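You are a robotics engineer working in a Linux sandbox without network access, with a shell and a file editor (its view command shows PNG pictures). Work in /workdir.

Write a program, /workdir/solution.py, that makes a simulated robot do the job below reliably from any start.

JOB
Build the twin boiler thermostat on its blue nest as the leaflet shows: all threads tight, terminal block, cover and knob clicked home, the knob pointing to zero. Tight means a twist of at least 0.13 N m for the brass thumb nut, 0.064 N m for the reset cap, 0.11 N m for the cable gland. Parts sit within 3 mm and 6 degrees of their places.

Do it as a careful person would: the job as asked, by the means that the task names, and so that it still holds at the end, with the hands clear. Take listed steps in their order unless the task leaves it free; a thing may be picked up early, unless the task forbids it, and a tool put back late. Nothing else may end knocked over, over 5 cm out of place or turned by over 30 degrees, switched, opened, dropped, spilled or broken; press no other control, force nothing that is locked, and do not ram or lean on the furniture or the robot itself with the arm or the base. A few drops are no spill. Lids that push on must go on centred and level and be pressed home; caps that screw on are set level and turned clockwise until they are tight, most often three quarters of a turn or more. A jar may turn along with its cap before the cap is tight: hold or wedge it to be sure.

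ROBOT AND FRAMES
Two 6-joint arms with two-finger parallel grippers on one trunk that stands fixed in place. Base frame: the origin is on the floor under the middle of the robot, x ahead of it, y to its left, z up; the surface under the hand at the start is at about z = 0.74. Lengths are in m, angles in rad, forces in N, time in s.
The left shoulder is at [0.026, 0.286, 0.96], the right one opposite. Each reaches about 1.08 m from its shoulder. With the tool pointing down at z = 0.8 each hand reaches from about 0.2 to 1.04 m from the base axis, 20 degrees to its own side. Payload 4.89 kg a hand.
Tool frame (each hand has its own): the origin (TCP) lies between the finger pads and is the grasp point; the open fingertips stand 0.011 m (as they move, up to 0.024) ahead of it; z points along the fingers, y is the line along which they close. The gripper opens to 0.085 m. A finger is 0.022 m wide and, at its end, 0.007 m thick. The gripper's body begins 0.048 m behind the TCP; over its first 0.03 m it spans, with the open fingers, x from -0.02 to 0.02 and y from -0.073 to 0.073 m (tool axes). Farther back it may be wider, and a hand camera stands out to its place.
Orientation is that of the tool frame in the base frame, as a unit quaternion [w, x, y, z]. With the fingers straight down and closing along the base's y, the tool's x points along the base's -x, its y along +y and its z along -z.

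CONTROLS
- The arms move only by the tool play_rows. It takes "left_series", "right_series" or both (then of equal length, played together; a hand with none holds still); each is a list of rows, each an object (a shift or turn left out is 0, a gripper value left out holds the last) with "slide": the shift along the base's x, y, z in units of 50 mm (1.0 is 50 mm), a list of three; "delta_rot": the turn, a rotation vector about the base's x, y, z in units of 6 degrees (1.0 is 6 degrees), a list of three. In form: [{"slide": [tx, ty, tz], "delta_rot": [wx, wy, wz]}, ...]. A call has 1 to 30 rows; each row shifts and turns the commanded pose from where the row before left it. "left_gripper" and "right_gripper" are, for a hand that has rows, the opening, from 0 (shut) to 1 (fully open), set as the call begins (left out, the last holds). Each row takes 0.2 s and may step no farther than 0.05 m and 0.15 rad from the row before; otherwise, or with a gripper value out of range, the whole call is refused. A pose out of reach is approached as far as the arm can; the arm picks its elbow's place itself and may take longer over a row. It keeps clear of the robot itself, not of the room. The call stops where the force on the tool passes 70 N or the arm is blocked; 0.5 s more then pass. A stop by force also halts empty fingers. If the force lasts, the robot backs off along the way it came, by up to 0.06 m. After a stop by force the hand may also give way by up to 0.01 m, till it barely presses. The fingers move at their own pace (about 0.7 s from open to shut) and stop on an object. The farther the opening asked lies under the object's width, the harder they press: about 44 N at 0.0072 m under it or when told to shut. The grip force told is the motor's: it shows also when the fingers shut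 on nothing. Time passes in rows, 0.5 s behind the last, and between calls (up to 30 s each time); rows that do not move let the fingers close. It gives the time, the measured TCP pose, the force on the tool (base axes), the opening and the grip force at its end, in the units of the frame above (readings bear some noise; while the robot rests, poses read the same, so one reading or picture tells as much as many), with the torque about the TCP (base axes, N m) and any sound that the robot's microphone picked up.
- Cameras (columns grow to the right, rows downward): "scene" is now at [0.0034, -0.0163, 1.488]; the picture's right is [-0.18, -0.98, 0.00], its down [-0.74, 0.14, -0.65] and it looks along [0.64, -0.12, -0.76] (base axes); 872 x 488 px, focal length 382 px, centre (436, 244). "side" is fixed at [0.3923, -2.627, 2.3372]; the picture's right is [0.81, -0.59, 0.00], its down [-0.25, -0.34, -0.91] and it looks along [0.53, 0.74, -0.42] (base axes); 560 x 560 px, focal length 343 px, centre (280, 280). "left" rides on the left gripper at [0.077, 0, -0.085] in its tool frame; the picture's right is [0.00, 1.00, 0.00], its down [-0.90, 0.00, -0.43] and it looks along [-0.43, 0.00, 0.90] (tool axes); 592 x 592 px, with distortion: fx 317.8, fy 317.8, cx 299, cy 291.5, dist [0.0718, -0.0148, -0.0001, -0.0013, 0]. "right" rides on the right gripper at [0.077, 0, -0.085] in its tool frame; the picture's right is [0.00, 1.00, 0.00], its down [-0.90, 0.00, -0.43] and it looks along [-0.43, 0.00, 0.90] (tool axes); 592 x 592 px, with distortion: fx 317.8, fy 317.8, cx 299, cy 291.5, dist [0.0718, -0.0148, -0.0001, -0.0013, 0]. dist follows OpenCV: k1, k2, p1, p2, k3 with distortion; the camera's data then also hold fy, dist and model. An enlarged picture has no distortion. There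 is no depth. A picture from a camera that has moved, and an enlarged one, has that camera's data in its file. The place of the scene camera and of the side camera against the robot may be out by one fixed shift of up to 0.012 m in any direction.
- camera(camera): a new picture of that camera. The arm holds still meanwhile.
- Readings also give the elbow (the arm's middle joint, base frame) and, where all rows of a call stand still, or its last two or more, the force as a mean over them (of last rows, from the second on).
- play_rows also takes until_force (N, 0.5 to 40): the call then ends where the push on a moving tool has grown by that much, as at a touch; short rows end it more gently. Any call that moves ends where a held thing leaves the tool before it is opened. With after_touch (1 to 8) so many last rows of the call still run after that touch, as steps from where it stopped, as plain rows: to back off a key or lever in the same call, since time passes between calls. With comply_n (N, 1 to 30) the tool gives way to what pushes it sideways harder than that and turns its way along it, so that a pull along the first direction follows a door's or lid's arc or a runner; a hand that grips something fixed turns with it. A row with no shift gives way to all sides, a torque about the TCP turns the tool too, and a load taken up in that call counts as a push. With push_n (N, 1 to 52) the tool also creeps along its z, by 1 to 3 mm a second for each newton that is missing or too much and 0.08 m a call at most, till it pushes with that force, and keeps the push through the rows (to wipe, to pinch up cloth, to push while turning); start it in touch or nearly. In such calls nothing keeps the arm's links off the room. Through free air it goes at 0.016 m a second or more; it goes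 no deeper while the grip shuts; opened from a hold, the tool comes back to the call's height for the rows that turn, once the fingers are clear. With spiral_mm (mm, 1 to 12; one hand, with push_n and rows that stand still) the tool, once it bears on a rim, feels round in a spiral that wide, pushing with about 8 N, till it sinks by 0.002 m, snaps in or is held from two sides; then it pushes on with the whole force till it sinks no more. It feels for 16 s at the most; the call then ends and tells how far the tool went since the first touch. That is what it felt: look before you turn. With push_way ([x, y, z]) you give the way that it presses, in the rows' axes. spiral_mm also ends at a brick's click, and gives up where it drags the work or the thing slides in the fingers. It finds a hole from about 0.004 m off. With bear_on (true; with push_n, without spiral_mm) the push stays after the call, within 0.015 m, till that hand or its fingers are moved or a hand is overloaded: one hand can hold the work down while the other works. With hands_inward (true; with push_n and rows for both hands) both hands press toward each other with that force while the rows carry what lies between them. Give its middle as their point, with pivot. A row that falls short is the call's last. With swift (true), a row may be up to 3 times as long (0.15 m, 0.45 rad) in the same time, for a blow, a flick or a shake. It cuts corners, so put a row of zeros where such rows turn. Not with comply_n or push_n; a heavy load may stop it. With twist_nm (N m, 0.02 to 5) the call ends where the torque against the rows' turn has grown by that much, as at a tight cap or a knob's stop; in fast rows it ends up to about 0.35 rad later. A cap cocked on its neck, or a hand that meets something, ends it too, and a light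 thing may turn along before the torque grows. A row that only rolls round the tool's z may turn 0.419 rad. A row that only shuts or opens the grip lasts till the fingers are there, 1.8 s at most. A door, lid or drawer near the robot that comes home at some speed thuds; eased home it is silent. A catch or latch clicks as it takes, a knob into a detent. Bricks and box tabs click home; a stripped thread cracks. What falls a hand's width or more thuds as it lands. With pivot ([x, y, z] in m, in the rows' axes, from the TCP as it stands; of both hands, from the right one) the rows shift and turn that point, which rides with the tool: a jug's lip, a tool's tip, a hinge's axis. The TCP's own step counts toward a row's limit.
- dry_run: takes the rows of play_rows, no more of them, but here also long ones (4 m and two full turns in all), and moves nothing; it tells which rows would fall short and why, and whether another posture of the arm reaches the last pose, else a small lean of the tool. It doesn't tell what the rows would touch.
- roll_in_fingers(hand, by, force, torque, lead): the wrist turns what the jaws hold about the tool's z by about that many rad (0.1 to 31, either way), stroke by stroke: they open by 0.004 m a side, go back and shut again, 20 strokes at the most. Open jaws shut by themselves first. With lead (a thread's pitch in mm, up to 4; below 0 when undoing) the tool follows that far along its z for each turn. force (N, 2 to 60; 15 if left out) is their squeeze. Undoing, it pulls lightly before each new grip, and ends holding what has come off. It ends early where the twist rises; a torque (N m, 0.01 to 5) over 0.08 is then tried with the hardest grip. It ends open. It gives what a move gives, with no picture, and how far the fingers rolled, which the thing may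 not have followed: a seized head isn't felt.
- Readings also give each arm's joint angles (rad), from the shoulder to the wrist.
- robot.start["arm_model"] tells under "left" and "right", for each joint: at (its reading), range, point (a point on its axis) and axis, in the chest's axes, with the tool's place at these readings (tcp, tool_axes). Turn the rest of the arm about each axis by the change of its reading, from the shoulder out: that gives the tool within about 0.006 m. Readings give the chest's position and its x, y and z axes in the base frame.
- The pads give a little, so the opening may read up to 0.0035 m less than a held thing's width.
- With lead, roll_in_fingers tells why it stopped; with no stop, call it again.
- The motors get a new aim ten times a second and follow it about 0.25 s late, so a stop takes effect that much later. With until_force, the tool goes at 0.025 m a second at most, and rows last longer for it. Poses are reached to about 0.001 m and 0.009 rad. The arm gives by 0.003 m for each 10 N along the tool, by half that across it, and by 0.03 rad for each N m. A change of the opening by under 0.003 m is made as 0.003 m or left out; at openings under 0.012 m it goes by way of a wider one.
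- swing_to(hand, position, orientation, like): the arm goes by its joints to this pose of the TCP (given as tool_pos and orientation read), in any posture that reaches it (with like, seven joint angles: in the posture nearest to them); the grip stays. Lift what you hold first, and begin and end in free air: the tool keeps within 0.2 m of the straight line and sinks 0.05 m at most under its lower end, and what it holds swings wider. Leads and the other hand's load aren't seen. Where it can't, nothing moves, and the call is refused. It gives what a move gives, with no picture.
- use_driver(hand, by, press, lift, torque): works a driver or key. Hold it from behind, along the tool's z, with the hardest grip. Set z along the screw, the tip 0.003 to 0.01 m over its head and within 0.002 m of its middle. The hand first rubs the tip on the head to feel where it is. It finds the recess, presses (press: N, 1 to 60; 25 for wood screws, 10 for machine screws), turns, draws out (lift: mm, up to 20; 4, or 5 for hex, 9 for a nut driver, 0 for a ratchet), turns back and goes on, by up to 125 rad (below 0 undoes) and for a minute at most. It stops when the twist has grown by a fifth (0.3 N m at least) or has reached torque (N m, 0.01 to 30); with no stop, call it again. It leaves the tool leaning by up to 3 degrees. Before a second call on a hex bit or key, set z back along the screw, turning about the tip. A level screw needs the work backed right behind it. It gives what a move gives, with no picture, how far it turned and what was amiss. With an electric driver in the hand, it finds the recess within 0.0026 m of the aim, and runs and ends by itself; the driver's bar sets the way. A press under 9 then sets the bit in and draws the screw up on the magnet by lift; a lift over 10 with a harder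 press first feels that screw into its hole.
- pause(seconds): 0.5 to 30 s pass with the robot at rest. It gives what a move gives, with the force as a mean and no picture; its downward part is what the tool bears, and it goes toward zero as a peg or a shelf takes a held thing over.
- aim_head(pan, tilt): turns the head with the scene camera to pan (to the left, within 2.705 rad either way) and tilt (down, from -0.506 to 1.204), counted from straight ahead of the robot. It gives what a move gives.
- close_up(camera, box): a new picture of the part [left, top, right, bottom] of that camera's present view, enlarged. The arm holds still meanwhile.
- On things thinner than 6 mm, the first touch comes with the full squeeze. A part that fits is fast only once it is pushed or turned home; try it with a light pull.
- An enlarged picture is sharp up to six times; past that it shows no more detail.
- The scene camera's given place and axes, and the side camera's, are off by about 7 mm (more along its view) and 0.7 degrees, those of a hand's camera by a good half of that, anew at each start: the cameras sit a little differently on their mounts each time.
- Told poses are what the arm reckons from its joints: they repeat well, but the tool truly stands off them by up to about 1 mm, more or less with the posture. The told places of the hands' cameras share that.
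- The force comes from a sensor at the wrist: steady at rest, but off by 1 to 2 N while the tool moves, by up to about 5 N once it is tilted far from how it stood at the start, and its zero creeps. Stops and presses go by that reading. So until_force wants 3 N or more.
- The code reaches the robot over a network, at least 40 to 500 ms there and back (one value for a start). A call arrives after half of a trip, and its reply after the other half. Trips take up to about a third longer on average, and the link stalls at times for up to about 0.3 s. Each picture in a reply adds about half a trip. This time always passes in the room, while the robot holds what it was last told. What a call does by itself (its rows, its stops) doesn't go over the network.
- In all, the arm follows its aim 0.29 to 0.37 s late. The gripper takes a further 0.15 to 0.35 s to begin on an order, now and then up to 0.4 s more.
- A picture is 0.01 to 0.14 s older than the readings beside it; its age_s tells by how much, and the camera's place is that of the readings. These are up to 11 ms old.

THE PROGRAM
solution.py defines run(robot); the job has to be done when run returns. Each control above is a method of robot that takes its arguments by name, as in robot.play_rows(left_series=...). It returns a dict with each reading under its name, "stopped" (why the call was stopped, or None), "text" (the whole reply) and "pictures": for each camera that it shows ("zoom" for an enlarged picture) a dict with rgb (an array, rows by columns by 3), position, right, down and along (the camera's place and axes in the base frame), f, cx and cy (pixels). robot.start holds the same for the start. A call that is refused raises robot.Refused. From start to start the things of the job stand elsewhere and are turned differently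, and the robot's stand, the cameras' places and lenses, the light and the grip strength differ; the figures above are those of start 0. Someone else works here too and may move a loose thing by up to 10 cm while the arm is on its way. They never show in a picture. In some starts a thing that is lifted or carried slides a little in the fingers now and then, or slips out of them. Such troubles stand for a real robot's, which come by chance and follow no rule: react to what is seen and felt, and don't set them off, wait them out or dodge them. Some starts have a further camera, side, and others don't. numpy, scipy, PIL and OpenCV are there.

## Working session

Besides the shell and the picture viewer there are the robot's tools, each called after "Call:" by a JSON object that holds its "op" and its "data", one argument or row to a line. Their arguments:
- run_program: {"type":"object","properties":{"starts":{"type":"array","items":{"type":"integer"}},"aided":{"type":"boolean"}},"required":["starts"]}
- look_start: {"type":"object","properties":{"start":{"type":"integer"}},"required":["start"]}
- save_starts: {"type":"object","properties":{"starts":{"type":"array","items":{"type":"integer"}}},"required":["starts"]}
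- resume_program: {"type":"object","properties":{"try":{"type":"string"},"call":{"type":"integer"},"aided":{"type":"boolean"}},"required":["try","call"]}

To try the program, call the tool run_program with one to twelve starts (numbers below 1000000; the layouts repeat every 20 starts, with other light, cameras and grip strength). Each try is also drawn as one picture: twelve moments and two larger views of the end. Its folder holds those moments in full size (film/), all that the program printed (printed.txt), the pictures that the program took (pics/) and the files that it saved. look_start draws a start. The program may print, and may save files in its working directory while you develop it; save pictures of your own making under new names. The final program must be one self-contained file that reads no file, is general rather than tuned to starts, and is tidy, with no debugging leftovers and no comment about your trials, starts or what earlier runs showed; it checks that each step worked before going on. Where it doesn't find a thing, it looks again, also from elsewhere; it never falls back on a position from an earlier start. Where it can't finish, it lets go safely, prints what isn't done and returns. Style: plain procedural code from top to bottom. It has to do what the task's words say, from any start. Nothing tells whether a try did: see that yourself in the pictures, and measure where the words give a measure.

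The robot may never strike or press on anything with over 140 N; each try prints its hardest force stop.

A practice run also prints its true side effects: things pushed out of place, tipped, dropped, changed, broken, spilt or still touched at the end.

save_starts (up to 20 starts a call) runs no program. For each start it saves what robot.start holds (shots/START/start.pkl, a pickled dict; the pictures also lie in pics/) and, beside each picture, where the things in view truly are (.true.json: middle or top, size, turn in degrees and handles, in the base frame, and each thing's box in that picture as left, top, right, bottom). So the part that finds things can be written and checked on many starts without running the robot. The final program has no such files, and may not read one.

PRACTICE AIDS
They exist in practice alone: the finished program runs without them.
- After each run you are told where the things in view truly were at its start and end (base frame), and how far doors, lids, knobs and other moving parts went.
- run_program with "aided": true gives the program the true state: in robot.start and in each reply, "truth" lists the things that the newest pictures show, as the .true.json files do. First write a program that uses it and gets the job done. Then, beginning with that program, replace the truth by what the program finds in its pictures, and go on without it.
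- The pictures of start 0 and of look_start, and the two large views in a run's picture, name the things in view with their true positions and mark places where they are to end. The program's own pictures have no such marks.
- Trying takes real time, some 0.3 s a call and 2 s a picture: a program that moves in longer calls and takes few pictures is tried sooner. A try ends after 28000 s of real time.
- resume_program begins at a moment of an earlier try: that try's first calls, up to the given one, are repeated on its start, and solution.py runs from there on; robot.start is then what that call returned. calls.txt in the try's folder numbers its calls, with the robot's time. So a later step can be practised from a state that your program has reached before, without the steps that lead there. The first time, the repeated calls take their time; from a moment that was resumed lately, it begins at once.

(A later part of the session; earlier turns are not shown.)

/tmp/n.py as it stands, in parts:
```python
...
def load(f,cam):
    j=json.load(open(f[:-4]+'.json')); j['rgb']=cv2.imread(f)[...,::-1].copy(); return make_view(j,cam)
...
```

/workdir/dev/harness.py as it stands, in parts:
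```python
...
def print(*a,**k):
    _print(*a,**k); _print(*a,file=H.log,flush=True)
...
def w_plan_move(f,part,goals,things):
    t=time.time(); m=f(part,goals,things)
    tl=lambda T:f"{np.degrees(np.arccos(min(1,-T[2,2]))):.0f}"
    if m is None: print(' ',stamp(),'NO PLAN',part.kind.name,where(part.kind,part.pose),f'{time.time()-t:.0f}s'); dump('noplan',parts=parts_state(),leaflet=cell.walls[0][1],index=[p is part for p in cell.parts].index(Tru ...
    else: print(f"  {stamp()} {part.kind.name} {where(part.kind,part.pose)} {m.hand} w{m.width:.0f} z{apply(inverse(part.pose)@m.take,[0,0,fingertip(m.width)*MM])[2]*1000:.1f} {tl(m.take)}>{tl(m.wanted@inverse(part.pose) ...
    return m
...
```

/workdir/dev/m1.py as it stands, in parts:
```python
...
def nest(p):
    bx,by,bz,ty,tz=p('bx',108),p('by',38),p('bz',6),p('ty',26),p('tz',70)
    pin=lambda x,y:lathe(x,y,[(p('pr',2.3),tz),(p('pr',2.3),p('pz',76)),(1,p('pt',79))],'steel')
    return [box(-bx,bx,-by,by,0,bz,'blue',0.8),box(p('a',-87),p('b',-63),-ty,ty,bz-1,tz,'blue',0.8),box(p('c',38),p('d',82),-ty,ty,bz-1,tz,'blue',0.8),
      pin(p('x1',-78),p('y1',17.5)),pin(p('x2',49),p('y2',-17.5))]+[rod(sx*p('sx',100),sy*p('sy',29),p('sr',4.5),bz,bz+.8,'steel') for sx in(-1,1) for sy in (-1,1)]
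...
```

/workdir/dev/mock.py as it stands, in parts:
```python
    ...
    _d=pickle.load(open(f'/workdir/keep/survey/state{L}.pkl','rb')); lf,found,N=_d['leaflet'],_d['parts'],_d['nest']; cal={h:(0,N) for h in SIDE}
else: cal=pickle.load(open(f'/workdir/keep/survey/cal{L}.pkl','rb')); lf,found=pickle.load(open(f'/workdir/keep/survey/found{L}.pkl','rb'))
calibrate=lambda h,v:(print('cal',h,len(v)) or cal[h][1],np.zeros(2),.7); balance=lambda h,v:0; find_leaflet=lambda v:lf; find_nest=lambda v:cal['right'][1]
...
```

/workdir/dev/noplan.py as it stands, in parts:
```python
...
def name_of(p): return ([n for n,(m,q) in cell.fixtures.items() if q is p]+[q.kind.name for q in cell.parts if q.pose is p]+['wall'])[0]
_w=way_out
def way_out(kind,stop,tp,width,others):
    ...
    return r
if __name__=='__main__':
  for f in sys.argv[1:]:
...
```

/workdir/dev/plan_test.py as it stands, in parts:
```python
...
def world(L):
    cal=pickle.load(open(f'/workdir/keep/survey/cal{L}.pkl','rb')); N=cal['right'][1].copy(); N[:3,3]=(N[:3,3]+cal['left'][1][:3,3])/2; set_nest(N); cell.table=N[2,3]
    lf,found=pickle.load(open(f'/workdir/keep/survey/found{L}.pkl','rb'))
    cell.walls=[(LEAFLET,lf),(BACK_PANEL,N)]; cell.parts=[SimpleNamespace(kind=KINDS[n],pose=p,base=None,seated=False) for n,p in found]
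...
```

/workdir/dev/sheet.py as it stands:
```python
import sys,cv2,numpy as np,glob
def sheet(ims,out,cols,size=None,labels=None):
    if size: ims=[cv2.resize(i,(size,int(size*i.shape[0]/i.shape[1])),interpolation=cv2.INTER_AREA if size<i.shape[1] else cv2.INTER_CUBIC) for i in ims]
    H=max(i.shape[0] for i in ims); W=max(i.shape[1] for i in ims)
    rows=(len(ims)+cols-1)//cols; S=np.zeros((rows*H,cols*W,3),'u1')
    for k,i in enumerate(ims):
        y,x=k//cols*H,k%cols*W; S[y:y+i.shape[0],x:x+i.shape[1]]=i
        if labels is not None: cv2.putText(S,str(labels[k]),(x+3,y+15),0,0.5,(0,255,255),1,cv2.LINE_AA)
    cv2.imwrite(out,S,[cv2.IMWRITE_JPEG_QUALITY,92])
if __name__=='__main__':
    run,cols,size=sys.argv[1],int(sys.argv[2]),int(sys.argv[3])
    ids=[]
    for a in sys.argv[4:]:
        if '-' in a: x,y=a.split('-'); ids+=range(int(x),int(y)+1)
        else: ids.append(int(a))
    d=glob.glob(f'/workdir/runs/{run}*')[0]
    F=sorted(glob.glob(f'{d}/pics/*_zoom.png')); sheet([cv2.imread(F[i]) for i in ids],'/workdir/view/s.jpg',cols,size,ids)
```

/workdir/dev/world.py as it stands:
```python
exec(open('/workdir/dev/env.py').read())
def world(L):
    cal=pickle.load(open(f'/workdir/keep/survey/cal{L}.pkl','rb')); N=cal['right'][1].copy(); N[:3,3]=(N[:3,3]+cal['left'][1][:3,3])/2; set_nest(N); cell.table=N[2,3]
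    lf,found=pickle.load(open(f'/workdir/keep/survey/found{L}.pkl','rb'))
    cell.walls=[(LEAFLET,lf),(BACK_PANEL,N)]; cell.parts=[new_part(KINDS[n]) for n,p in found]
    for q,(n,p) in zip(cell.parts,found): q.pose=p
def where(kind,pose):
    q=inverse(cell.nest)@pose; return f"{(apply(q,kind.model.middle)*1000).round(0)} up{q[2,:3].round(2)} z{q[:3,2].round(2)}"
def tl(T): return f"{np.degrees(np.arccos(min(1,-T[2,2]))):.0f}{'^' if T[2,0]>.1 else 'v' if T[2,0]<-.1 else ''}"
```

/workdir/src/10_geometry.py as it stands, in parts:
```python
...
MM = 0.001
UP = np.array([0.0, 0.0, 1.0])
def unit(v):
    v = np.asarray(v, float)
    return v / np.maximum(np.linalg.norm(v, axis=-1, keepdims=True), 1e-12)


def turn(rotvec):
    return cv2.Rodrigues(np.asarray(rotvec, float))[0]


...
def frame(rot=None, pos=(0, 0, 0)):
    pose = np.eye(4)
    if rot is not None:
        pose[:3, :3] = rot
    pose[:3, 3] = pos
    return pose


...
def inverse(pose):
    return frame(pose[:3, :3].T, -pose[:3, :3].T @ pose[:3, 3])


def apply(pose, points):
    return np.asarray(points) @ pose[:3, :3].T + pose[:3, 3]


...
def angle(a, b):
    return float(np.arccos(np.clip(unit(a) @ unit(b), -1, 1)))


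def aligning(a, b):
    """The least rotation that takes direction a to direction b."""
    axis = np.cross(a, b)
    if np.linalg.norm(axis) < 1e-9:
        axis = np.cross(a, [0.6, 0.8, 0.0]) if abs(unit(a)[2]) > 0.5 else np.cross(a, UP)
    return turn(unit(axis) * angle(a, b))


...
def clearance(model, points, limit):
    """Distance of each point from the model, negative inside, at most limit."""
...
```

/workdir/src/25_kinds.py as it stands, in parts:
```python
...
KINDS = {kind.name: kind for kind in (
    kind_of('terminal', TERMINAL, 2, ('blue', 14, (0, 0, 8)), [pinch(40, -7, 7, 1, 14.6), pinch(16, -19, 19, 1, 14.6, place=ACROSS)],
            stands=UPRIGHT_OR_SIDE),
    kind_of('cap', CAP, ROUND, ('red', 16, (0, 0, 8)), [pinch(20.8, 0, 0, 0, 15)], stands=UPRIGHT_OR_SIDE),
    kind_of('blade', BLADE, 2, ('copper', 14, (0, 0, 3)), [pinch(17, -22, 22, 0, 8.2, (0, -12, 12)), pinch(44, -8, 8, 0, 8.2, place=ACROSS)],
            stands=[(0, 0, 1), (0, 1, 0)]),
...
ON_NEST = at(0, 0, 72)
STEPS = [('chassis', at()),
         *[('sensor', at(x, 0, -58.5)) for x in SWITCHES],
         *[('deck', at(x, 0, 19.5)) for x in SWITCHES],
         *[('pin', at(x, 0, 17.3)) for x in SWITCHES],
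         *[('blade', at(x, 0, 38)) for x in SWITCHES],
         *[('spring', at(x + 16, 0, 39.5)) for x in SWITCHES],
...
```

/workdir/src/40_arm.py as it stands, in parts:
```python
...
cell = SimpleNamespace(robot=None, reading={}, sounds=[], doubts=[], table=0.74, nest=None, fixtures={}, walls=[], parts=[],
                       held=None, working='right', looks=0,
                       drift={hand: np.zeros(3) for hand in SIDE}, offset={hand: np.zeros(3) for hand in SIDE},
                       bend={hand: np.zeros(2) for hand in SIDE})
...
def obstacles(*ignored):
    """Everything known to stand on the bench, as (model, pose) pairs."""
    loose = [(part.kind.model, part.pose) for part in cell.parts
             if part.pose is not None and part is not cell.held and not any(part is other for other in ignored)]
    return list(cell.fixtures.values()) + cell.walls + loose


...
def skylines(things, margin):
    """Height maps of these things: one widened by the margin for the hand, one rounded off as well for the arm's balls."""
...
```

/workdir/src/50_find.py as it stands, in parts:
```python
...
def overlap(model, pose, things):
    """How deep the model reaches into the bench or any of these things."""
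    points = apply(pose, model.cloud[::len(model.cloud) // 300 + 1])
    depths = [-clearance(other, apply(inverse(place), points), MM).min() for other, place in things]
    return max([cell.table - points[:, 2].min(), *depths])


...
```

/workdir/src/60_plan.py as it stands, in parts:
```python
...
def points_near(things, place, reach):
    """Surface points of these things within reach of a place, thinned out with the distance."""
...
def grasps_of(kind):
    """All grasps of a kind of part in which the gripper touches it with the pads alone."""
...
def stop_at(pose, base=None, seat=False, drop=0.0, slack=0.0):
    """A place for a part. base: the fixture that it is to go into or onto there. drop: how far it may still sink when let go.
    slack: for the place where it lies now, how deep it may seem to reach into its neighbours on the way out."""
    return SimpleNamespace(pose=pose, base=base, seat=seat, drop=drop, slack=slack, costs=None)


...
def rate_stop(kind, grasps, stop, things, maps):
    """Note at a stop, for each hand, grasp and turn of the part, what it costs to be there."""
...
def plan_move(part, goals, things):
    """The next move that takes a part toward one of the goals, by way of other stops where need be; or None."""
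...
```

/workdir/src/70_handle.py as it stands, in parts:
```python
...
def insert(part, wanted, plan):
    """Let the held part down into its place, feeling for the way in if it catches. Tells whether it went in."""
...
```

```bash
cd /workdir; cat > dev/fallen.py <<'E'
"""fallen.py N seed kinds...: can the planner recover a part from each stable pose on the bench?"""
exec(open('/workdir/dev/noplan.py').read().split("_w=way_out")[0])
from scipy.spatial import ConvexHull
def com(m):
    g=np.random.default_rng(0).uniform(m.low,m.high,(40000,3)); return g[clearance(m,g,MM)<0].mean(0)
def stable_ups(k):
    m=k.model; c=com(m); h=ConvexHull(m.corners); eq=h.equations; ups=[]
    for n in np.unique(eq.round(4),axis=0):
        foot=c-(n[:3]@c+n[3])*n[:3]
        if (eq[:,:3]@foot+eq[:,3]).max()<2e-5:
            u=-n[:3]
            if k.round: u=np.array([np.hypot(*u[:2]),0,u[2]])
            if len(k.turns)==2: u=u*[1,1,1] if (u[0],u[1])>(-1e-3,-1e-3) or u[0]>1e-3 else u*[-1,-1,1]
            if k.name in('knob',) and abs(u[2])<.3: u=np.round(u)*[1,1,0] if abs(u[:2]).max()>.95 else None
            if u is not None and all(angle(u,v)>.2 for v in ups): ups.append(unit(u))
    return ups
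def scene(name,L):
    world(L); i=[n for n,_ in STEPS].index(name); i+=STEPS[i+1:i+2] and STEPS[i+1][0]==name or 0
    for n,s in STEPS[:i]:
        p=[p for p in cell.parts if p.kind.name==n and not p.seated][0]; p.pose=cell.nest@ON_NEST@s; p.seated=True
    return [p for p in cell.parts if p.kind.name==name and not p.seated][0],cell.nest@ON_NEST@STEPS[i][1]
def drop(part,up,rng,gap=.012):
    m=part.kind.model
    while True:
        rot=turn(UP*rng.uniform(0,7))@aligning(up,UP); spot=apply(cell.nest,[rng.uniform(-.35,.35),rng.uniform(-.15,.2),0])
        pose=frame(rot,spot-(rot@m.middle)*[1,1,0]-(m.corners@rot[2]).min()*UP); pts=points_near(obstacles(part),spot,m.radius+.03)
        if not len(pts) or clearance(m,apply(inverse(pose),pts),.03).min()>gap:
            if overlap(m,pose,obstacles(part))<.0005: part.pose=pose; return
LAYOUTS=[L for L in range(20) if os.path.exists(f'/workdir/keep/survey/found{L}.pkl') and len(pickle.load(open(f'/workdir/keep/survey/found{L}.pkl','rb'))[1])==20]
_cc=cheapest_chain
def cheapest_chain(*a):
    global CH
    r=_cc(*a); CH=r[0]; return r
if __name__=='__main__':
  for name in sys.argv[3:]:
    for up in stable_ups(KINDS[name]):
        rng=np.random.default_rng(int(sys.argv[2])); out=[]; t=time.time()
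        for _ in range(int(sys.argv[1])):
            part,seat=scene(name,rng.choice(LAYOUTS)); drop(part,up,rng)
            m=plan_move(part,[stop_at(seat,'nest',True)],obstacles(part))
            if m: out.append(str(len(CH)))
            else:
                s=stop_at(part.pose); th=obstacles(part); rate_stop(part.kind,grasps_of(part.kind),s,th,skylines(th,.005)); out.append('-' if np.isfinite(s.costs).any() else 'X')
        print(name,up.round(2),''.join(out),f'{time.time()-t:.0f}s',flush=True)
E
export OMP_NUM_THREADS=1 OPENBLAS_NUM_THREADS=1; ls keep/survey | tr '\n' ' '; (timeout 570 python3 dev/fallen.py 5 0 spring pin nut cap bezel gland sensor knob terminal > /tmp/f1.txt 2>&1 & timeout 570 python3 dev/fallen.py 4 0 blade deck bridge chassis cover > /tmp/f2.txt 2>&1; wait); cat /tmp/f1.txt /tmp/f2.txt
```

```text
0.pkl 1.pkl 12.pkl 16.pkl 2.pkl 3.pkl 4.pkl 5.pkl 6.pkl 7.pkl 8.pkl 9.pkl cal0.pkl cal1.pkl cal12.pkl cal16.pkl cal2.pkl cal3.pkl cal4.pkl cal5.pkl cal6.pkl cal7.pkl cal8.pkl cal9.pkl found0.pkl found1.pkl found12.pkl found16.pkl found2.pkl found3.pkl found4.pkl found5.pkl found6.pkl found7.pkl found8.pkl found9.pkl state10.pkl state11.pkl state13.pkl state14.pkl state17.pkl state18.pkl state19.pkl spring [1. 0. 0.] --XX- 4s
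spring [0. 0. 1.] 11111 3s
spring [ 0.  0. -1.] ----- 7s
pin [0.96 0.   0.28] 22X22 9s
pin [0. 0. 1.] 11111 3s
pin [ 0.  0. -1.] ----- 9s
nut [0.86 0.   0.51] 22-22 8s
nut [0. 0. 1.] 11111 1s
nut [ 0.  0. -1.] ----- 8s
cap [0. 0. 1.] 11111 1s
cap [ 0.  0. -1.] 33333 10s
bezel [1. 0. 0.] --2-- 5s
bezel [0. 0. 1.] 11111 3s
bezel [ 0.  0. -1.] ----- 4s
gland [1. 0. 0.] 22332 10s
gland [0.68 0.   0.73] 21121 5s
gland [0. 0. 1.] 11121 3s
gland [ 0.  0. -1.] 33333 10s
sensor [0.98 0.   0.22] 22223 16s
sensor [0. 0. 1.] 11111 3s
sensor [ 0.  0. -1.] 33333 17s
knob [1. 0. 0.] 222X2 16s
knob [ 0.  1. -0.] XXXXX 1s
knob [ 0. -1.  0.] XXXXX 1s
knob [ 0.03  0.   -1.  ] 333-3 20s
knob [-0. -0.  1.] 11121 5s
knob [-1. -0. -0.] 232X2 18s
terminal [ 1. -0. -0.] 22X23 17s
terminal [0.71 0.   0.71] 21-12 14s
terminal [ 0.71 -0.   -0.71] 33X33 17s
terminal [ 0.  1. -0.] 22-22 23s
terminal [0. 0. 1.] 21211 10s
terminal [ 0. -0. -1.] 3333- 23s
terminal [-0. -1. -0.] 2---- 21s
blade [ 1. -0. -0.] 22-2 19s
blade [-0.  1. -0.] 333X 15s
blade [0. 0. 1.] 112X 6s
blade [-0. -0. -1.] 33-3 19s
blade [-0. -1. -0.] 233X 15s
deck [ 1. -0.  0.] 22X2 18s
deck [ 0.96 -0.   -0.28] 22X2 17s
deck [ 0.13  0.54 -0.83] 3333 25s
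deck [ 0.13 -0.54 -0.83] ---- 24s
deck [-0.  1. -0.] 22X2 17s
deck [0. 0. 1.] 1111 1s
deck [ 0. -1.  0.] 2--2 26s
deck [-0.98  0.   -0.21] ---- 26s
deck [-1. -0. -0.] 22-2 28s
bridge [ 0.62  0.   -0.79] ---- 15s
bridge [-0.  1.  0.] 2--- 17s
bridge [0. 0. 1.] 1122 8s
bridge [-0. -1. -0.] 2-2X 12s
bridge [-0.14  0.04 -0.99] --X- 11s
chassis [ 0.98 -0.   -0.22] XXXX 1s
chassis [ 0.    0.91 -0.41] X2-X 4s
chassis [0. 0. 1.] 111- 4s
chassis [-0.  0. -1.] XXXX 1s
chassis [-0.   -0.95 -0.31] -2-- 6s
cover [1. 0. 0.] 2222 25s
cover [ 0.06  0.01 -1.  ] 3333 25s
cover [0. 1. 0.] 3333 26s
cover [0. 0. 1.] 1111 1s
cover [-0. -1. -0.] 3333 28s
cover [-1.  0.  0.] 2322 27s
```

```bash
cd /workdir; grep -n -B14 'TAKE FAILED pin' runs/015_start49/log.txt | cut -c1-230 | head -48
```

```text
552-      pic e[-0.31  0.39 -0.1 ][ 0.08 -0.08 -0.  ]
553-      fit pin v1 d[-0.12  0.25 -0.  ] r[ 0.29 -0.03 -0.  ] s0.81
554-      stayed pin True d[-0.12  0.25 -0.  ] r[ 0.29 -0.03 -0.  ] []
555-CHECKPOINT call 262 t 458.50
556-  [262 t458 r702] pin [-283.  117.   10.] up[ 0. -0.  1.] left w12 z16.3 7>7 way1.0 to SEAT 1s
557-    #263 463.9 play_rows {'left_series': 13, 'left_gripper': 0.207} -> [-281.82  136.42  118.48] F[-0.4  0.5  0.5] Tz0.010 gap17.1 g0 e[ 0.54 -1.49 -0.96][-0.02  0.22  0.11] 
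558-      pic e[ 0.54 -1.49 -0.96][-0.02  0.22  0.11]
559-      fit pin v1 d[-0.2  -0.48 -0.  ] r[ 0. -0. -0.] s0.85
560-    #265 465.2 play_rows {'left_series': 2} -> [-283.2   131.59   91.09] F[-0.1  0.4  0.5] Tz0.030 gap17.1 g0 e[ 0.4  -1.27  0.14][-0.36  0.22  0.23] 
561-    #266 467.5 play_rows {'left_series': 8, 'until_force': 6.0} -> [-283.6   128.19   54.39] F[-0.2  0.5  0.4] Tz0.030 gap17.1 g0 e[ 1.11 -0.49 -0.72][-0.25  0.1   0.32] 
562-      pic e[ 1.11 -0.49 -0.72][-0.25  0.1   0.32]
563-      fit pin v1 d[0. 0. 0.] r[0. 0. 0.] s0.00
564-    #268 468.6 play_rows {'left_series': 1, 'left_gripper': 0.207} -> [-283.38  127.69   54.73] F[-0.3  0.2  0.4] Tz0.020 gap17.1 g0 e[ 1.11 -0.49 -0.52][-0.25  0.1   0.32] 
565-    #269 471.4 play_rows {'left_series': 6} -> [-283.98  134.89  119.63] F[-0.3  0.5  0.4] Tz0.010 gap17.1 g0 e[ 0.41 -0.16 -0.23][-0.25  0.1   0.32] 
566:    [269 t471 r712] TAKE FAILED pin lost
--
573-      pic e[ 0.01 -0.28 -0.38][ 0.21 -0.16  0.36]
574-      fit blade v3 d[ 0.39 -0.45  0.03] r[ 0.   -0.    0.36] s0.57
575-    [275 t486 r722] -> [-283.  117.   10.] up[-0. -0.  1.]
576-CHECKPOINT call 275 t 485.80
577-  [275 t486 r726] pin [-283.  117.   10.] up[-0. -0.  1.] left w12 z16.3 7>7 way1.0 to SEAT 4s
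578-    #276 493.7 play_rows {'left_series': 20, 'left_gripper': 0.207} -> [-283.72  136.3   119.56] F[-0.2  0.5 -0.3] Tz0.010 gap17.5 g0 e[ 0.32  0.57 -0.26][-0.24  0.03  0.24] 
579-      pic e[ 0.32  0.57 -0.26][-0.24  0.03  0.24]
580-      fit pin v1 d[-0.22 -0.18 -0.  ] r[-0. -0. -0.] s0.86
581-    #278 494.9 play_rows {'left_series': 2} -> [-281.82  131.54   89.63] F[-0.2  0.7  0.2] Tz0.040 gap17.5 g0 e[-0.03 -0.27 -0.59][-0.25  0.03  0.11] 
582-    #279 497.0 play_rows {'left_series': 7, 'until_force': 6.0} -> [-283.12  127.64   55.63] F[-0.3  0.6  0.6] Tz0.030 gap17.5 g0 e[ 0.12  0.2  -0.2 ][-0.26  0.03 -0.03] 
583-      pic e[ 0.12  0.2  -0.2 ][-0.26  0.03 -0.03]
584-      fit pin v1 d[0. 0. 0.] r[0. 0. 0.] s0.00
585-    #281 498.1 play_rows {'left_series': 1, 'left_gripper': 0.207} -> [-283.16  128.03   55.43] F[-0.2  0.5  1. ] Tz0.020 gap17.5 g0 e[ 0.22  0.1  -0.  ][-0.26  0.03 -0.03] 
586-    #282 500.0 play_rows {'left_series': 6} -> [-282.66  136.23  118.93] F[-0.5  0.2 -0.2] Tz0.020 gap17.5 g0 e[ 0.32 -0.44 -0.47][-0.26  0.03 -0.03] 
587:    [282 t500 r735] TAKE FAILED pin lost
--
595-      fit blade v2 d[-0.13  0.27  0.02] r[ 0.   -0.01  0.03] s0.64
596-      fit blade v2 d[-0.05  0.18 -0.01] r[ 0.01  0.01 -1.19] s0.51
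597-    [288 t512 r745] -> [-283.  117.   10.] up[ 0. -0.  1.]
598-CHECKPOINT call 288 t 512.30
599-  [288 t512 r748] pin [-283.  117.   10.] up[ 0. -0.  1.] left w12 z16.3 7>7 way1.0 to SEAT 3s
600-    #289 520.5 play_rows {'left_series': 23, 'left_gripper': 0.207} -> [-283.14  135.28  119.95] F[-0.5  0.2  0.4] Tz0.010 gap17.8 g0 e[ 0.24 -0.07  1.14][0.07 0.19 0.19] 
601-      pic e[ 0.24 -0.07  1.14][0.07 0.19 0.19]
602-      fit pin v1 d[ 0.17 -0.16  0.  ] r[-0. -0. -0.] s0.85
603-    #291 521.8 play_rows {'left_series': 2} -> [-282.3   132.22   89.72] F[-0.4  0.4  0.9] Tz0.020 gap17.8 g0 e[ 0.57 -0.75  0.85][-0.17  0.08  0.08] 
604-    #292 524.0 play_rows {'left_series': 7, 'until_force': 6.0} -> [-283.3   127.52   55.22] F[-0.4  0.1  0.5] Tz0.010 gap17.8 g0 e[ 0.33 -0.28  0.82][-0.41 -0.15 -0.04] 
605-      pic e[ 0.33 -0.28  0.82][-0.41 -0.15 -0.04]
606-      fit pin v1 d[0. 0. 0.] r[0. 0. 0.] s0.00
607-    #294 525.1 play_rows {'left_series': 1, 'left_gripper': 0.207} -> [-283.48  127.36   55.46] F[-0.3  0.2  0.5] Tz0.010 gap17.8 g0 e[ 0.33 -0.28  0.82][-0.41 -0.15 -0.04] 
608-    #295 527.0 play_rows {'left_series': 6} -> [-284.28  135.46  118.76] F[-0.4  0.4  0.3] Tz0.020 gap17.8 g0 e[0.86 0.27 0.41][-0.3   0.3  -0.05] 
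609:    [295 t527 r757] TAKE FAILED pin lost
--
```

```bash
cd /workdir; cat dev/ov.py dev/vw.py; ls runs/015_start49/ov | awk -F_ '$1>=262 && $1<=296' | tr '\n' ' '
```

```text
import sys,glob,cv2,os
sys.path.insert(0,'/workdir/dev')
from sheet import sheet
d=glob.glob(f'/workdir/runs/{sys.argv[1]}*')[0] if not os.path.isdir('/workdir/runs/'+sys.argv[1]) else '/workdir/runs/'+sys.argv[1]
a,b=int(sys.argv[2]),int(sys.argv[3]); pat=sys.argv[4] if len(sys.argv)>4 else ''
F=[f for f in sorted(glob.glob(d+'/ov/*.jpg')) if a<=int(os.path.basename(f)[:4])<=b and pat in os.path.basename(f)]
F=list({os.path.basename(f)[:4]:f for f in F}.values())
n=len(F); sheet([cv2.imread(f) for f in F],'/workdir/view/s.jpg',4 if n<=12 else 5 if n<=20 else 6 if n<=30 else 8,420 if n<=12 else 360 if n<=20 else 300 if n<=30 else 240)
exec(open('/workdir/dev/env.py').read())
def model_of(n): return KINDS[n].model if n in KINDS else FIXTURES[n][0] if n in FIXTURES else {'leaflet':LEAFLET,'panel':BACK_PANEL,'room':LEAFLET_ROOM}[n]
def loadvw(f):
    d=pickle.load(open(f,'rb')); MOUNT_ERROR.update(d['mount']); CREAM.update(d['cream']); set_nest(d['nest']); cell.table=d['nest'][2,3]
    def dec(x,gap=0):
        if isinstance(x,dict) and x.get('view'):
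            v=SimpleNamespace(**x); v.rgb=cv2.imdecode(x['png'],1)[...,::-1].copy(); v.cache={}; v.whole=None; v.blockers=dec(x['blockers'],x['gap'])
            if np.allclose(v.told,CAMERA_MOUNT): v.told=CAMERA_MOUNT
            return v
        if isinstance(x,tuple) and x[0]=='model': return gripper_shape(round(gap),6) if x[1]=='gripper' else model_of(x[1])
        if isinstance(x,list): return [dec(y,gap) for y in x]
        return x
    out=SimpleNamespace(**{k:dec(v) for k,v in d.items()}); out.name=f.split('_')[-1][:-4]; out.n=int(os.path.basename(f)[:4]); out.f=f
    return out
def files(run,name='*'): return sorted(glob.glob(f'/workdir/runs/{run}*/vw/*_{name}.pkl'))
0262_0249_pin.jpg 0264_0250_pin.jpg 0267_0251_pin.jpg 0277_0252_pin.jpg 0280_0253_pin.jpg 0290_0254_pin.jpg 0293_0255_pin.jpg 
```

```bash
cd /workdir; python3 dev/ov.py 015_start49 262 282
```

```text
(no output)
```

View /workdir/view/s.jpg

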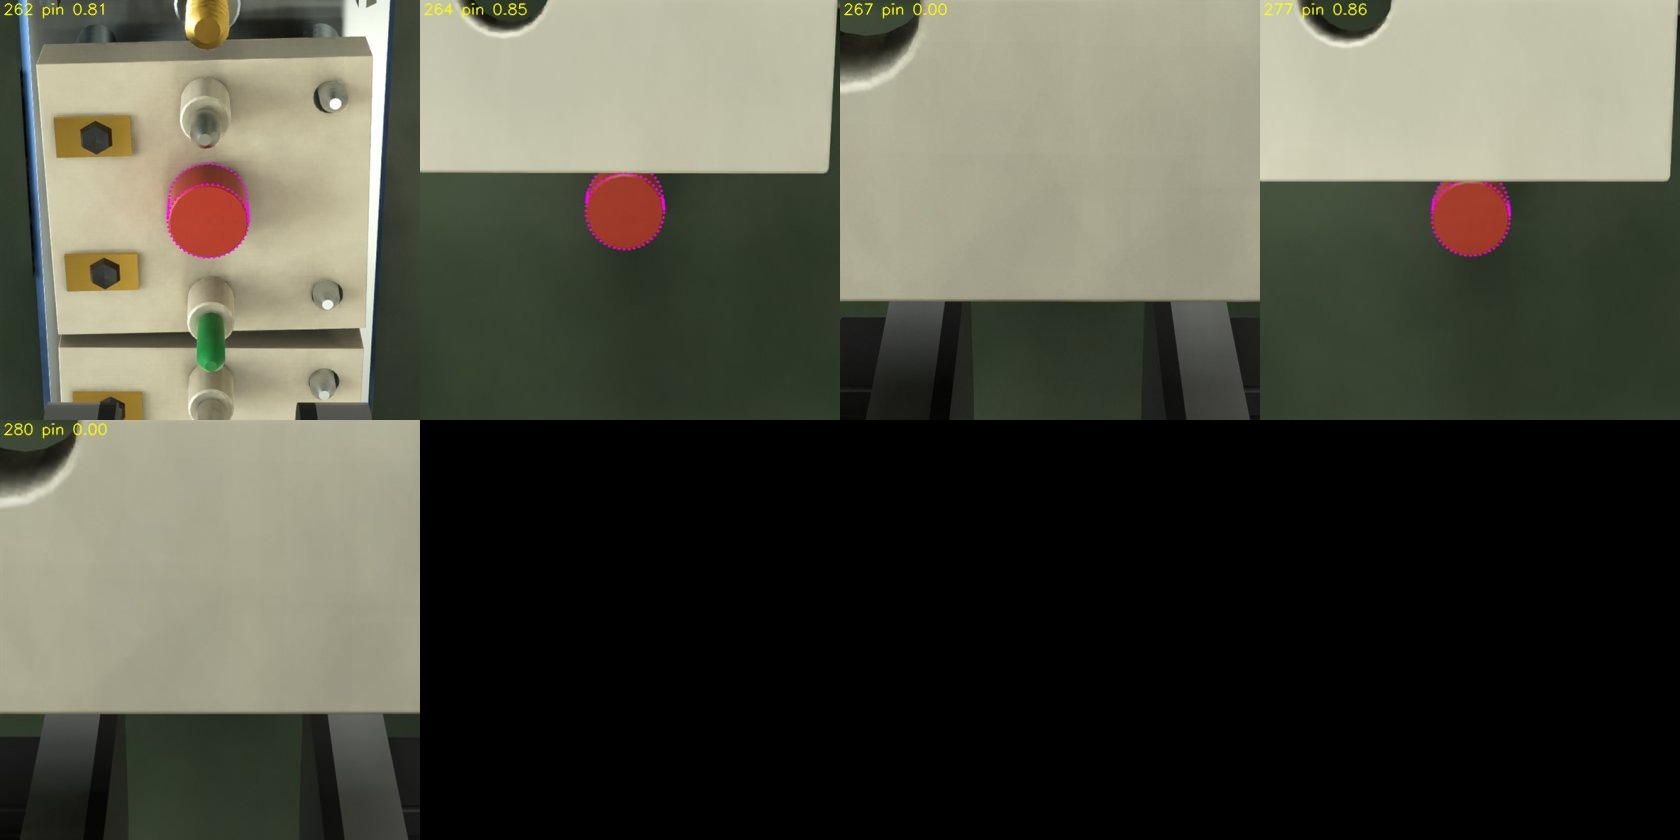

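```bash
cd /workdir; python3 - <<'E'
import glob,cv2,sys,os
sys.path.insert(0,'dev')
from sheet import sheet
def pick(run,a,b): 
    F=[f for f in sorted(glob.glob(f'runs/{run}/ov/*.jpg')) if a<=int(os.path.basename(f)[:4])<=b]
    return list({os.path.basename(f)[:4]:f for f in F}.values())
F=pick('015_start49',799,812)+pick('015_start45',116,149)
print([os.path.basename(f) for f in F])
sheet([cv2.imread(f) for f in F],'view/s.jpg',5,380)
E
awk '/^  \[798 /,/LOOK FOR cover/' runs/015_start49/log.txt | cut -c1-200 | grep -v 'pic e' | head -30;  awk '/^  \[115 /,/LOOK FOR sensor/' runs/015_start45/log.txt | cut -c1-200 | grep -v 'pic e' | head -60
```

```text
['0800_0479_cover.jpg', '0803_0481_cover.jpg', '0806_0482_cover.jpg', '0809_0487_trace.jpg', '0812_0492_trace.jpg', '0117_0134_sensor.jpg', '0120_0136_sensor.jpg', '0123_0137_sensor.jpg', '0126_0142_trace.jpg', '0127_0143_group.jpg', '0130_0148_trace.jpg', '0131_0149_group.jpg', '0137_0154_trace.jpg', '0138_0155_group.jpg', '0141_0160_trace.jpg', '0142_0161_group.jpg', '0149_0166_trace.jpg']
  [798 t1390 r1932] cover [210.  71.  88.] up[-1.  0.  0.] right w58 z63.1 45>45 way1.0 to [450.  40.  38.] up[0. 0. 1.] 8s
    #799 1402.8 play_rows {'right_series': 18, 'right_gripper': 0.753} -> [209.42 -10.04 142.29] F[-4.2  2.  -0.3] Tz-0.200 gap64.0 g0 e[-0.36  0.04  0.22][ 0.29 -0.    0.05] 
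      fit cover v1 d[-0.48 -0.87 -0.07] r[-0.05  0.02 -0.59] s0.63
      fit cover v1 d[-0.47 -0.87 -0.05] r[-0.06  0.03 -0.58] s0.49
      fit cover v1 d[-0.11 -0.54  0.03] r[-0.03  0.03 -1.44] s0.25
      fit cover v1 d[-0.11 -0.54  0.03] r[-0.03  0.03 -1.44] s0.25
    #801 1404.2 play_rows {'right_series': 1} -> [208.77  -2.91 134.19] F[-4.6  2.7 -0.3] Tz-0.240 gap64.0 g0 e[-0.27  0.54 -0.2 ][0.21 0.16 0.17] 
    #802 1406.3 play_rows {'right_series': 7, 'until_force': 6.0} -> [209.08  22.09 109.59] F[-4.4  3.1 -0.5] Tz-0.290 gap64.0 g0 e[ 0.07  1.16 -0.46][ 0.05  0.08 -0.11] 
      fit cover v1 d[ 0.07  0.26 -0.08] r[ 0.01 -0.   -0.01] s0.48
      fit cover v2 d[-0.01 -0.12 -0.13] r[-0.01  0.01  0.06] s0.61
    #804 1408.1 play_rows {'right_series': 4, 'until_force': 6.0} -> [210.95  32.25  99.27] F[-4.6  3.2 -0.3] Tz-0.310 gap64.0 g0 e[-0.09 -0.02 -0.38][-0.12 -0.11  0.08] 
    #805 1410.2 play_rows {'right_series': 1, 'right_gripper': 0.0} -> [210.85  32.15  99.37] F[-4.8  3.3  0. ] Tz-0.300 gap58.1 g47 e[-0.19  0.08 -0.28][-0.22  0.04  0.03] 
      fit cover in hand v1 d[ 0.03 -0.86  0.06] r[-0.1   0.09 -0.16] s0.41 at [-19.07   0.18  35.45]
    #807 1412.6 play_rows {'right_series': 7} -> [210.    32.29 169.25] F[-3.8  3.5 -1.5] Tz-0.370 gap58.1 g47 e[-0.39  0.48 -0.48][-0.11 -0.    0.08] 
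    #808 1416.9 play_rows {'right_series': 17} -> [462.47  40.31 157.13] F[-2.6  4.1 -0.5] Tz-0.250 gap58.1 g47 e[-0.07 -0.43 -0.51][ 0.21  0.16 -0.03] 
      group v1 d[-0.45 -0.1   0.34] r[ 0.01 -0.55  0.03] s0.16
      group v1 d[-0.11 -0.06  0.31] r[ 0.05  1.03 -0.01] s0.16
      group v1 d[-0.18 -0.06  0.39] r[ 0.04  0.45 -0.02] s0.16
      group v1 d[-0.03 -0.06  0.22] r[ 0.05  1.62 -0.01] s0.15
      in hand cover False scores [] pads[ 0. -0. -0.] r[-0. -0. -0.] n873 gap58.1
    [809 t1417 r1958] PUT FAILED cover held
    [809 t1417 r1958] SET ASIDE cover gap58.1
    #810 1418.1 play_rows {'right_series': 1, 'right_gripper': 0.0} -> [461.81  39.22 157.07] F[-3.2  4.1  0. ] Tz-0.310 gap58.1 g47 e[-0.07 -0.13 -0.61][0.13 0.17 0.15] 
    #811 1427.3 play_rows {'right_series': 17} -> [209.53  30.8  179.59] F[-4.1  2.6 -0.8] Tz-0.260 gap58.1 g47 e[-0.59  0.38 -0.42][0.01 0.01 0.08] 
      group v1 d[-0.09 -0.01 -0.05] r[ 0.07 -0.75 -0.  ] s0.14
      group v1 d[0.02 0.03 0.05] r[ 0.08 -0.42 -0.05] s0.14
      group v1 d[0.01 0.04 0.04] r[ 0.09 -0.97 -0.05] s0.14
      group v1 d[0.02 0.   0.04] r[ 0.06  0.12 -0.04] s0.14
      in hand cover False scores [] pads[ 0. -0. -0.] r[-0. -0. -0.] n873 gap58.1
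    [812 t1427 r1979] PUT FAILED cover held
  [115 t228 r457] sensor [-450.  163.   10.] up[ 0.97 -0.05  0.24] left w36 z69.2 46>30 way1.0 to rack 4s
    #116 236.3 play_rows {'left_series': 13, 'left_gripper': 0.494} -> [-554.13   94.98   99.7 ] F[ 0.  -0.2  0.8] Tz0.040 gap42.3 g0 e[ 0.64  0.35 -0.08][0.2  0.11 0.13] 
      fit sensor v1 d[ 0.76 -0.87  0.21] r[ 0.56  0.42 -0.18] s0.78
    #118 238.9 play_rows {'left_series': 3} -> [-520.52  116.79   62.28] F[0.2 0.6 0.4] Tz-0.030 gap42.3 g0 e[0.33 0.64 0.3 ][ 0.12 -0.08  0.2 ] 
    #119 241.4 play_rows {'left_series': 8, 'until_force': 6.0} -> [-498.62  130.69   37.67] F[-0.3  0.7  1. ] Tz0.040 gap42.3 g0 e[0.1  0.07 0.4 ][ 0.05 -0.26  0.27] 
      fit sensor v1 d[-0.24  1.14  0.52] r[-0.34 -0.46  0.75] s0.76
      fit sensor v2 d[ 0.29 -0.65  0.45] r[-0.73 -0.43 -0.22] s0.77
    #121 243.4 play_rows {'left_series': 4, 'until_force': 6.0} -> [-490.68  136.65   26.94] F[0.3 0.9 0.9] Tz-0.030 gap42.3 g0 e[0.47 0.02 0.38][ 0.3  -0.04  0.29] 
    #122 245.7 play_rows {'left_series': 1, 'left_gripper': 0.0} -> [-490.68  136.55   27.14] F[0.3 0.8 1.1] Tz-0.020 gap34.8 g52 e[0.37 0.02 0.58][ 0.29 -0.16  0.22] 
      fit sensor in hand v1 d[0.1  0.2  0.02] r[ 0.18 -0.29  0.11] s0.78 at [-21.74   0.02  46.52]
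    #124 248.3 play_rows {'left_series': 7} -> [-490.56  136.09   96.85] F[0.2 0.2 0.1] Tz-0.010 gap34.8 g52 e[-0.03 -0.08  0.28][ 0.34 -0.06  0.2 ] 
    #125 253.6 play_rows {'left_series': 21} -> [-275.25   30.67  168.44] F[-0.3 -0.2  1.4] Tz0.040 gap34.8 g52 e[0.5  0.2  0.72][-0.43  0.35  0.  ] 
      group v1 d[-0.21  0.    0.05] r[ 0.01  0.07 -0.01] s0.31
      group v1 d[ 0.49 -0.02 -0.15] r[-0.03 -0.24  0.  ] s0.67
      group v1 d[ 0.6  -0.02 -0.21] r[-0.03 -0.76  0.  ] s0.67
      group v1 d[-0.   -0.02  0.27] r[-0.02  1.32  0.01] s0.67
      in hand sensor True scores [] pads[-1.02 -0.02  6.52] r[-0.02  1.32  0.01] n859 gap34.8
      group v1 d[ 0.22  0.13 -0.04] r[0.   0.   0.05] s0.45
    #128 256.1 play_rows {'left_series': 3} -> [-276.62   80.24  187.99] F[-0.5 -0.2  1. ] Tz0.050 gap34.8 g52 e[ 0.36 -0.12  1.47][ 0.03  0.29 -0.  ] 
    #129 257.7 play_rows {'left_series': 4, 'until_force': 6.0} -> [-276.92   80.54  171.19] F[-0.4 -0.4  1.4] Tz0.050 gap34.8 g52 e[ 0.51 -0.15  0.41][ 0.06  0.15 -0.  ] 
      group v1 d[-0.02 -0.    0.02] r[ 0.01  0.03 -0.02] s0.73
      group v1 d[ 0.76 -0.   -1.29] r[-0.    0.03 -0.01] s0.72
      group v1 d[ 1.18 -0.   -2.02] r[-0.01 -0.58 -0.01] s0.71
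      group v1 d[ 1.21 -0.   -2.1 ] r[-0.   -1.46 -0.02] s0.71
      in hand sensor True scores [] pads[ 0.  0. -0.] r[ 0. -0.  0.] n853 gap34.8
      group v2 d[0.13 0.21 0.  ] r[-0.   -0.    0.02] s0.66
    #132 259.7 play_rows {'left_series': 1} -> [-277.95   80.52  172.93] F[-0.3 -0.3  1.4] Tz0.030 gap34.8 g52 e[0.72 0.79 1.06][0.08 0.01 0.03] 
    #133 261.3 play_rows {'left_series': 23, 'until_force': 8} -> [-277.55   79.62  167.03] F[ 0.2 -0.2  2.6] Tz0.010 gap34.8 g52 e[ 0.03  1.33 73.3 ][ 0.11 -0.13  0.06]! {'stopped': 'stopped in row 5
    #134 278.8 play_rows {'left_series': 3, 'push_n': 10, 'spiral_mm': 4, 'push_way': [0, 0, -1]} -> [-278.65   81.42  160.52] F[-2.2  2.3  9.8] Tz0.010 gap34.8 g52 e[ 1.8  1.1 -6.5][-0.49  0.28  2.36
       | left joints allow a turn about the tool's z of: [4.363, -1.745] / the left tool went since the first touch: [0.0019, 0.001, -0.0065]
      insert sensor False h[62.75, 56.24] off[1.17 0.87] calls2
    #135 281.2 play_rows {'left_series': 8} -> [-277.55   81.02  262.32] F[-0.2 -0.2  0.3] Tz0.030 gap34.8 g52 e[-0.4 -1.1 -3.9][ 0.24 -0.07  0.02] 
    #136 283.1 play_rows {'left_series': 4} -> [-276.74   30.42  174.23] F[-0.1 -0.3  1.3] Tz0.020 gap34.8 g52 e[-0.16 -1.2  -4.09][ 0.36  0.11 -0.26] 
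      group v1 d[-0.01  0.    0.03] r[-0.02  0.17 -0.01] s0.35
      group v1 d[ 0.14  0.01 -0.36] r[ 0.   -0.83 -0.  ] s0.40
      group v1 d[ 0.05  0.1  -0.2 ] r[-0.03 -1.26 -0.01] s0.41
      group v1 d[ 0.28  0.01 -0.57] r[-0.02 -0.48  0.01] s0.39
      in hand sensor True scores [] pads[ 0.  0. -0.] r[ 0. -0.  0.] n853 gap34.8
      group v1 d[-0.04  0.01 -0.03] r[0.   0.   0.05] s0.48
    #139 285.6 play_rows {'left_series': 3} -> [-276.8    80.08  187.44] F[-0.4 -0.4  0.8] Tz0.060 gap34.8 g52 e[-0.21 -1.21 -3.9 ][ 0.48  0.11 -0.04] 
    #140 287.2 play_rows {'left_series': 4, 'until_force': 6.0} -> [-276.8    79.48  172.34] F[-0.2 -0.4  1.7] Tz0.030 gap34.8 g52 e[-0.85 -1.22 -3.81][ 0.53 -0.16  0.08] 
      group v1 d[ 0.   -0.    0.01] r[-0.01  0.22 -0.01] s0.35
      group v1 d[ 0.03  0.01 -0.12] r[ 0.   -0.96 -0.  ] s0.41
      group v1 d[ 0.1  -0.01 -0.27] r[ 0.02 -0.67 -0.03] s0.41
      group v1 d[ 0.19 -0.03 -0.42] r[-0.   -0.43  0.02] s0.39
      in hand sensor True scores [] pads[ 0.  0. -0.] r[ 0. -0.  0.] n853 gap34.8
      group v2 d[-0.06  0.16 -0.03] r[0.   0.   0.04] s0.72
    #143 289.1 play_rows {'left_series': 1} -> [-276.77   81.01  172.38] F[-0.5 -0.3  0.9] Tz0.050 gap34.8 g52 e[ 0.03 -1.41 -3.67][ 0.14 -0.13 -0.2 ] 
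    #144 291.2 play_rows {'left_series': 23, 'until_force': 8} -> [-277.07   80.71  159.98] F[0.  0.  1.6] Tz0.020 gap34.8 g52 e[ 0.62 -1.3  61.57][-0.24 -0.09 -0.48]! {'stopped': 'stopped in row 6 (l
    #145 300.3 play_rows {'left_series': 3, 'push_n': 10, 'spiral_mm': 4, 'push_way': [0, 0, -1]} -> [-282.77   81.91  150.59] F[-0.1 -0.6  0.9] Tz0.030 gap34.8 g52 e[ 1.2  5.7 -9.4][-2.26  0.79  1.39
       | left joints allow a turn about the tool's z of: [4.189, -1.745] / the left tool went since the first touch: [0.0008, 0.0049, -0.0092] / stopped in row 3 (left hand): it sank and bears again, 
      insert sensor False h[55.74, 46.34] off[0.61 1.41] calls2
    #146 302.8 play_rows {'left_series': 8} -> [-282.77   82.31  257.29] F[-0.1 -0.5  0.3] Tz0.010 gap34.8 g51 e[0.4 0.  1. ][ 0.16  0.   -0.  ] 
    [146 t303 r522] PUT FAILED sensor held
    [146 t303 r522] SET ASIDE sensor gap34.8
    #147 303.8 play_rows {'left_series': 1, 'left_gripper': 0.0} -> [-282.77   82.21  256.99] F[-0.1 -0.2  0.5] Tz0.020 gap34.8 g52 e[0.3 0.  0.7][ 0.08 -0.08  0.02] 
    #148 307.1 play_rows {'left_series': 6} -> [-247.79  126.11  183.8 ] F[-0.6 -0.6  1.4] Tz0.030 gap34.8 g52 e[ 0.61 -0.65  0.35][ 0.14 -0.14  0.25] 
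      group v1 d[ 0.11 -0.02 -0.14] r[-0.    0.37  0.02] s0.27
      group v1 d[-0.07  0.06  0.16] r[-0.02  0.94  0.  ] s0.31
      group v1 d[-0.1  -0.01  0.27] r[0.01 1.04 0.  ] s0.30
```

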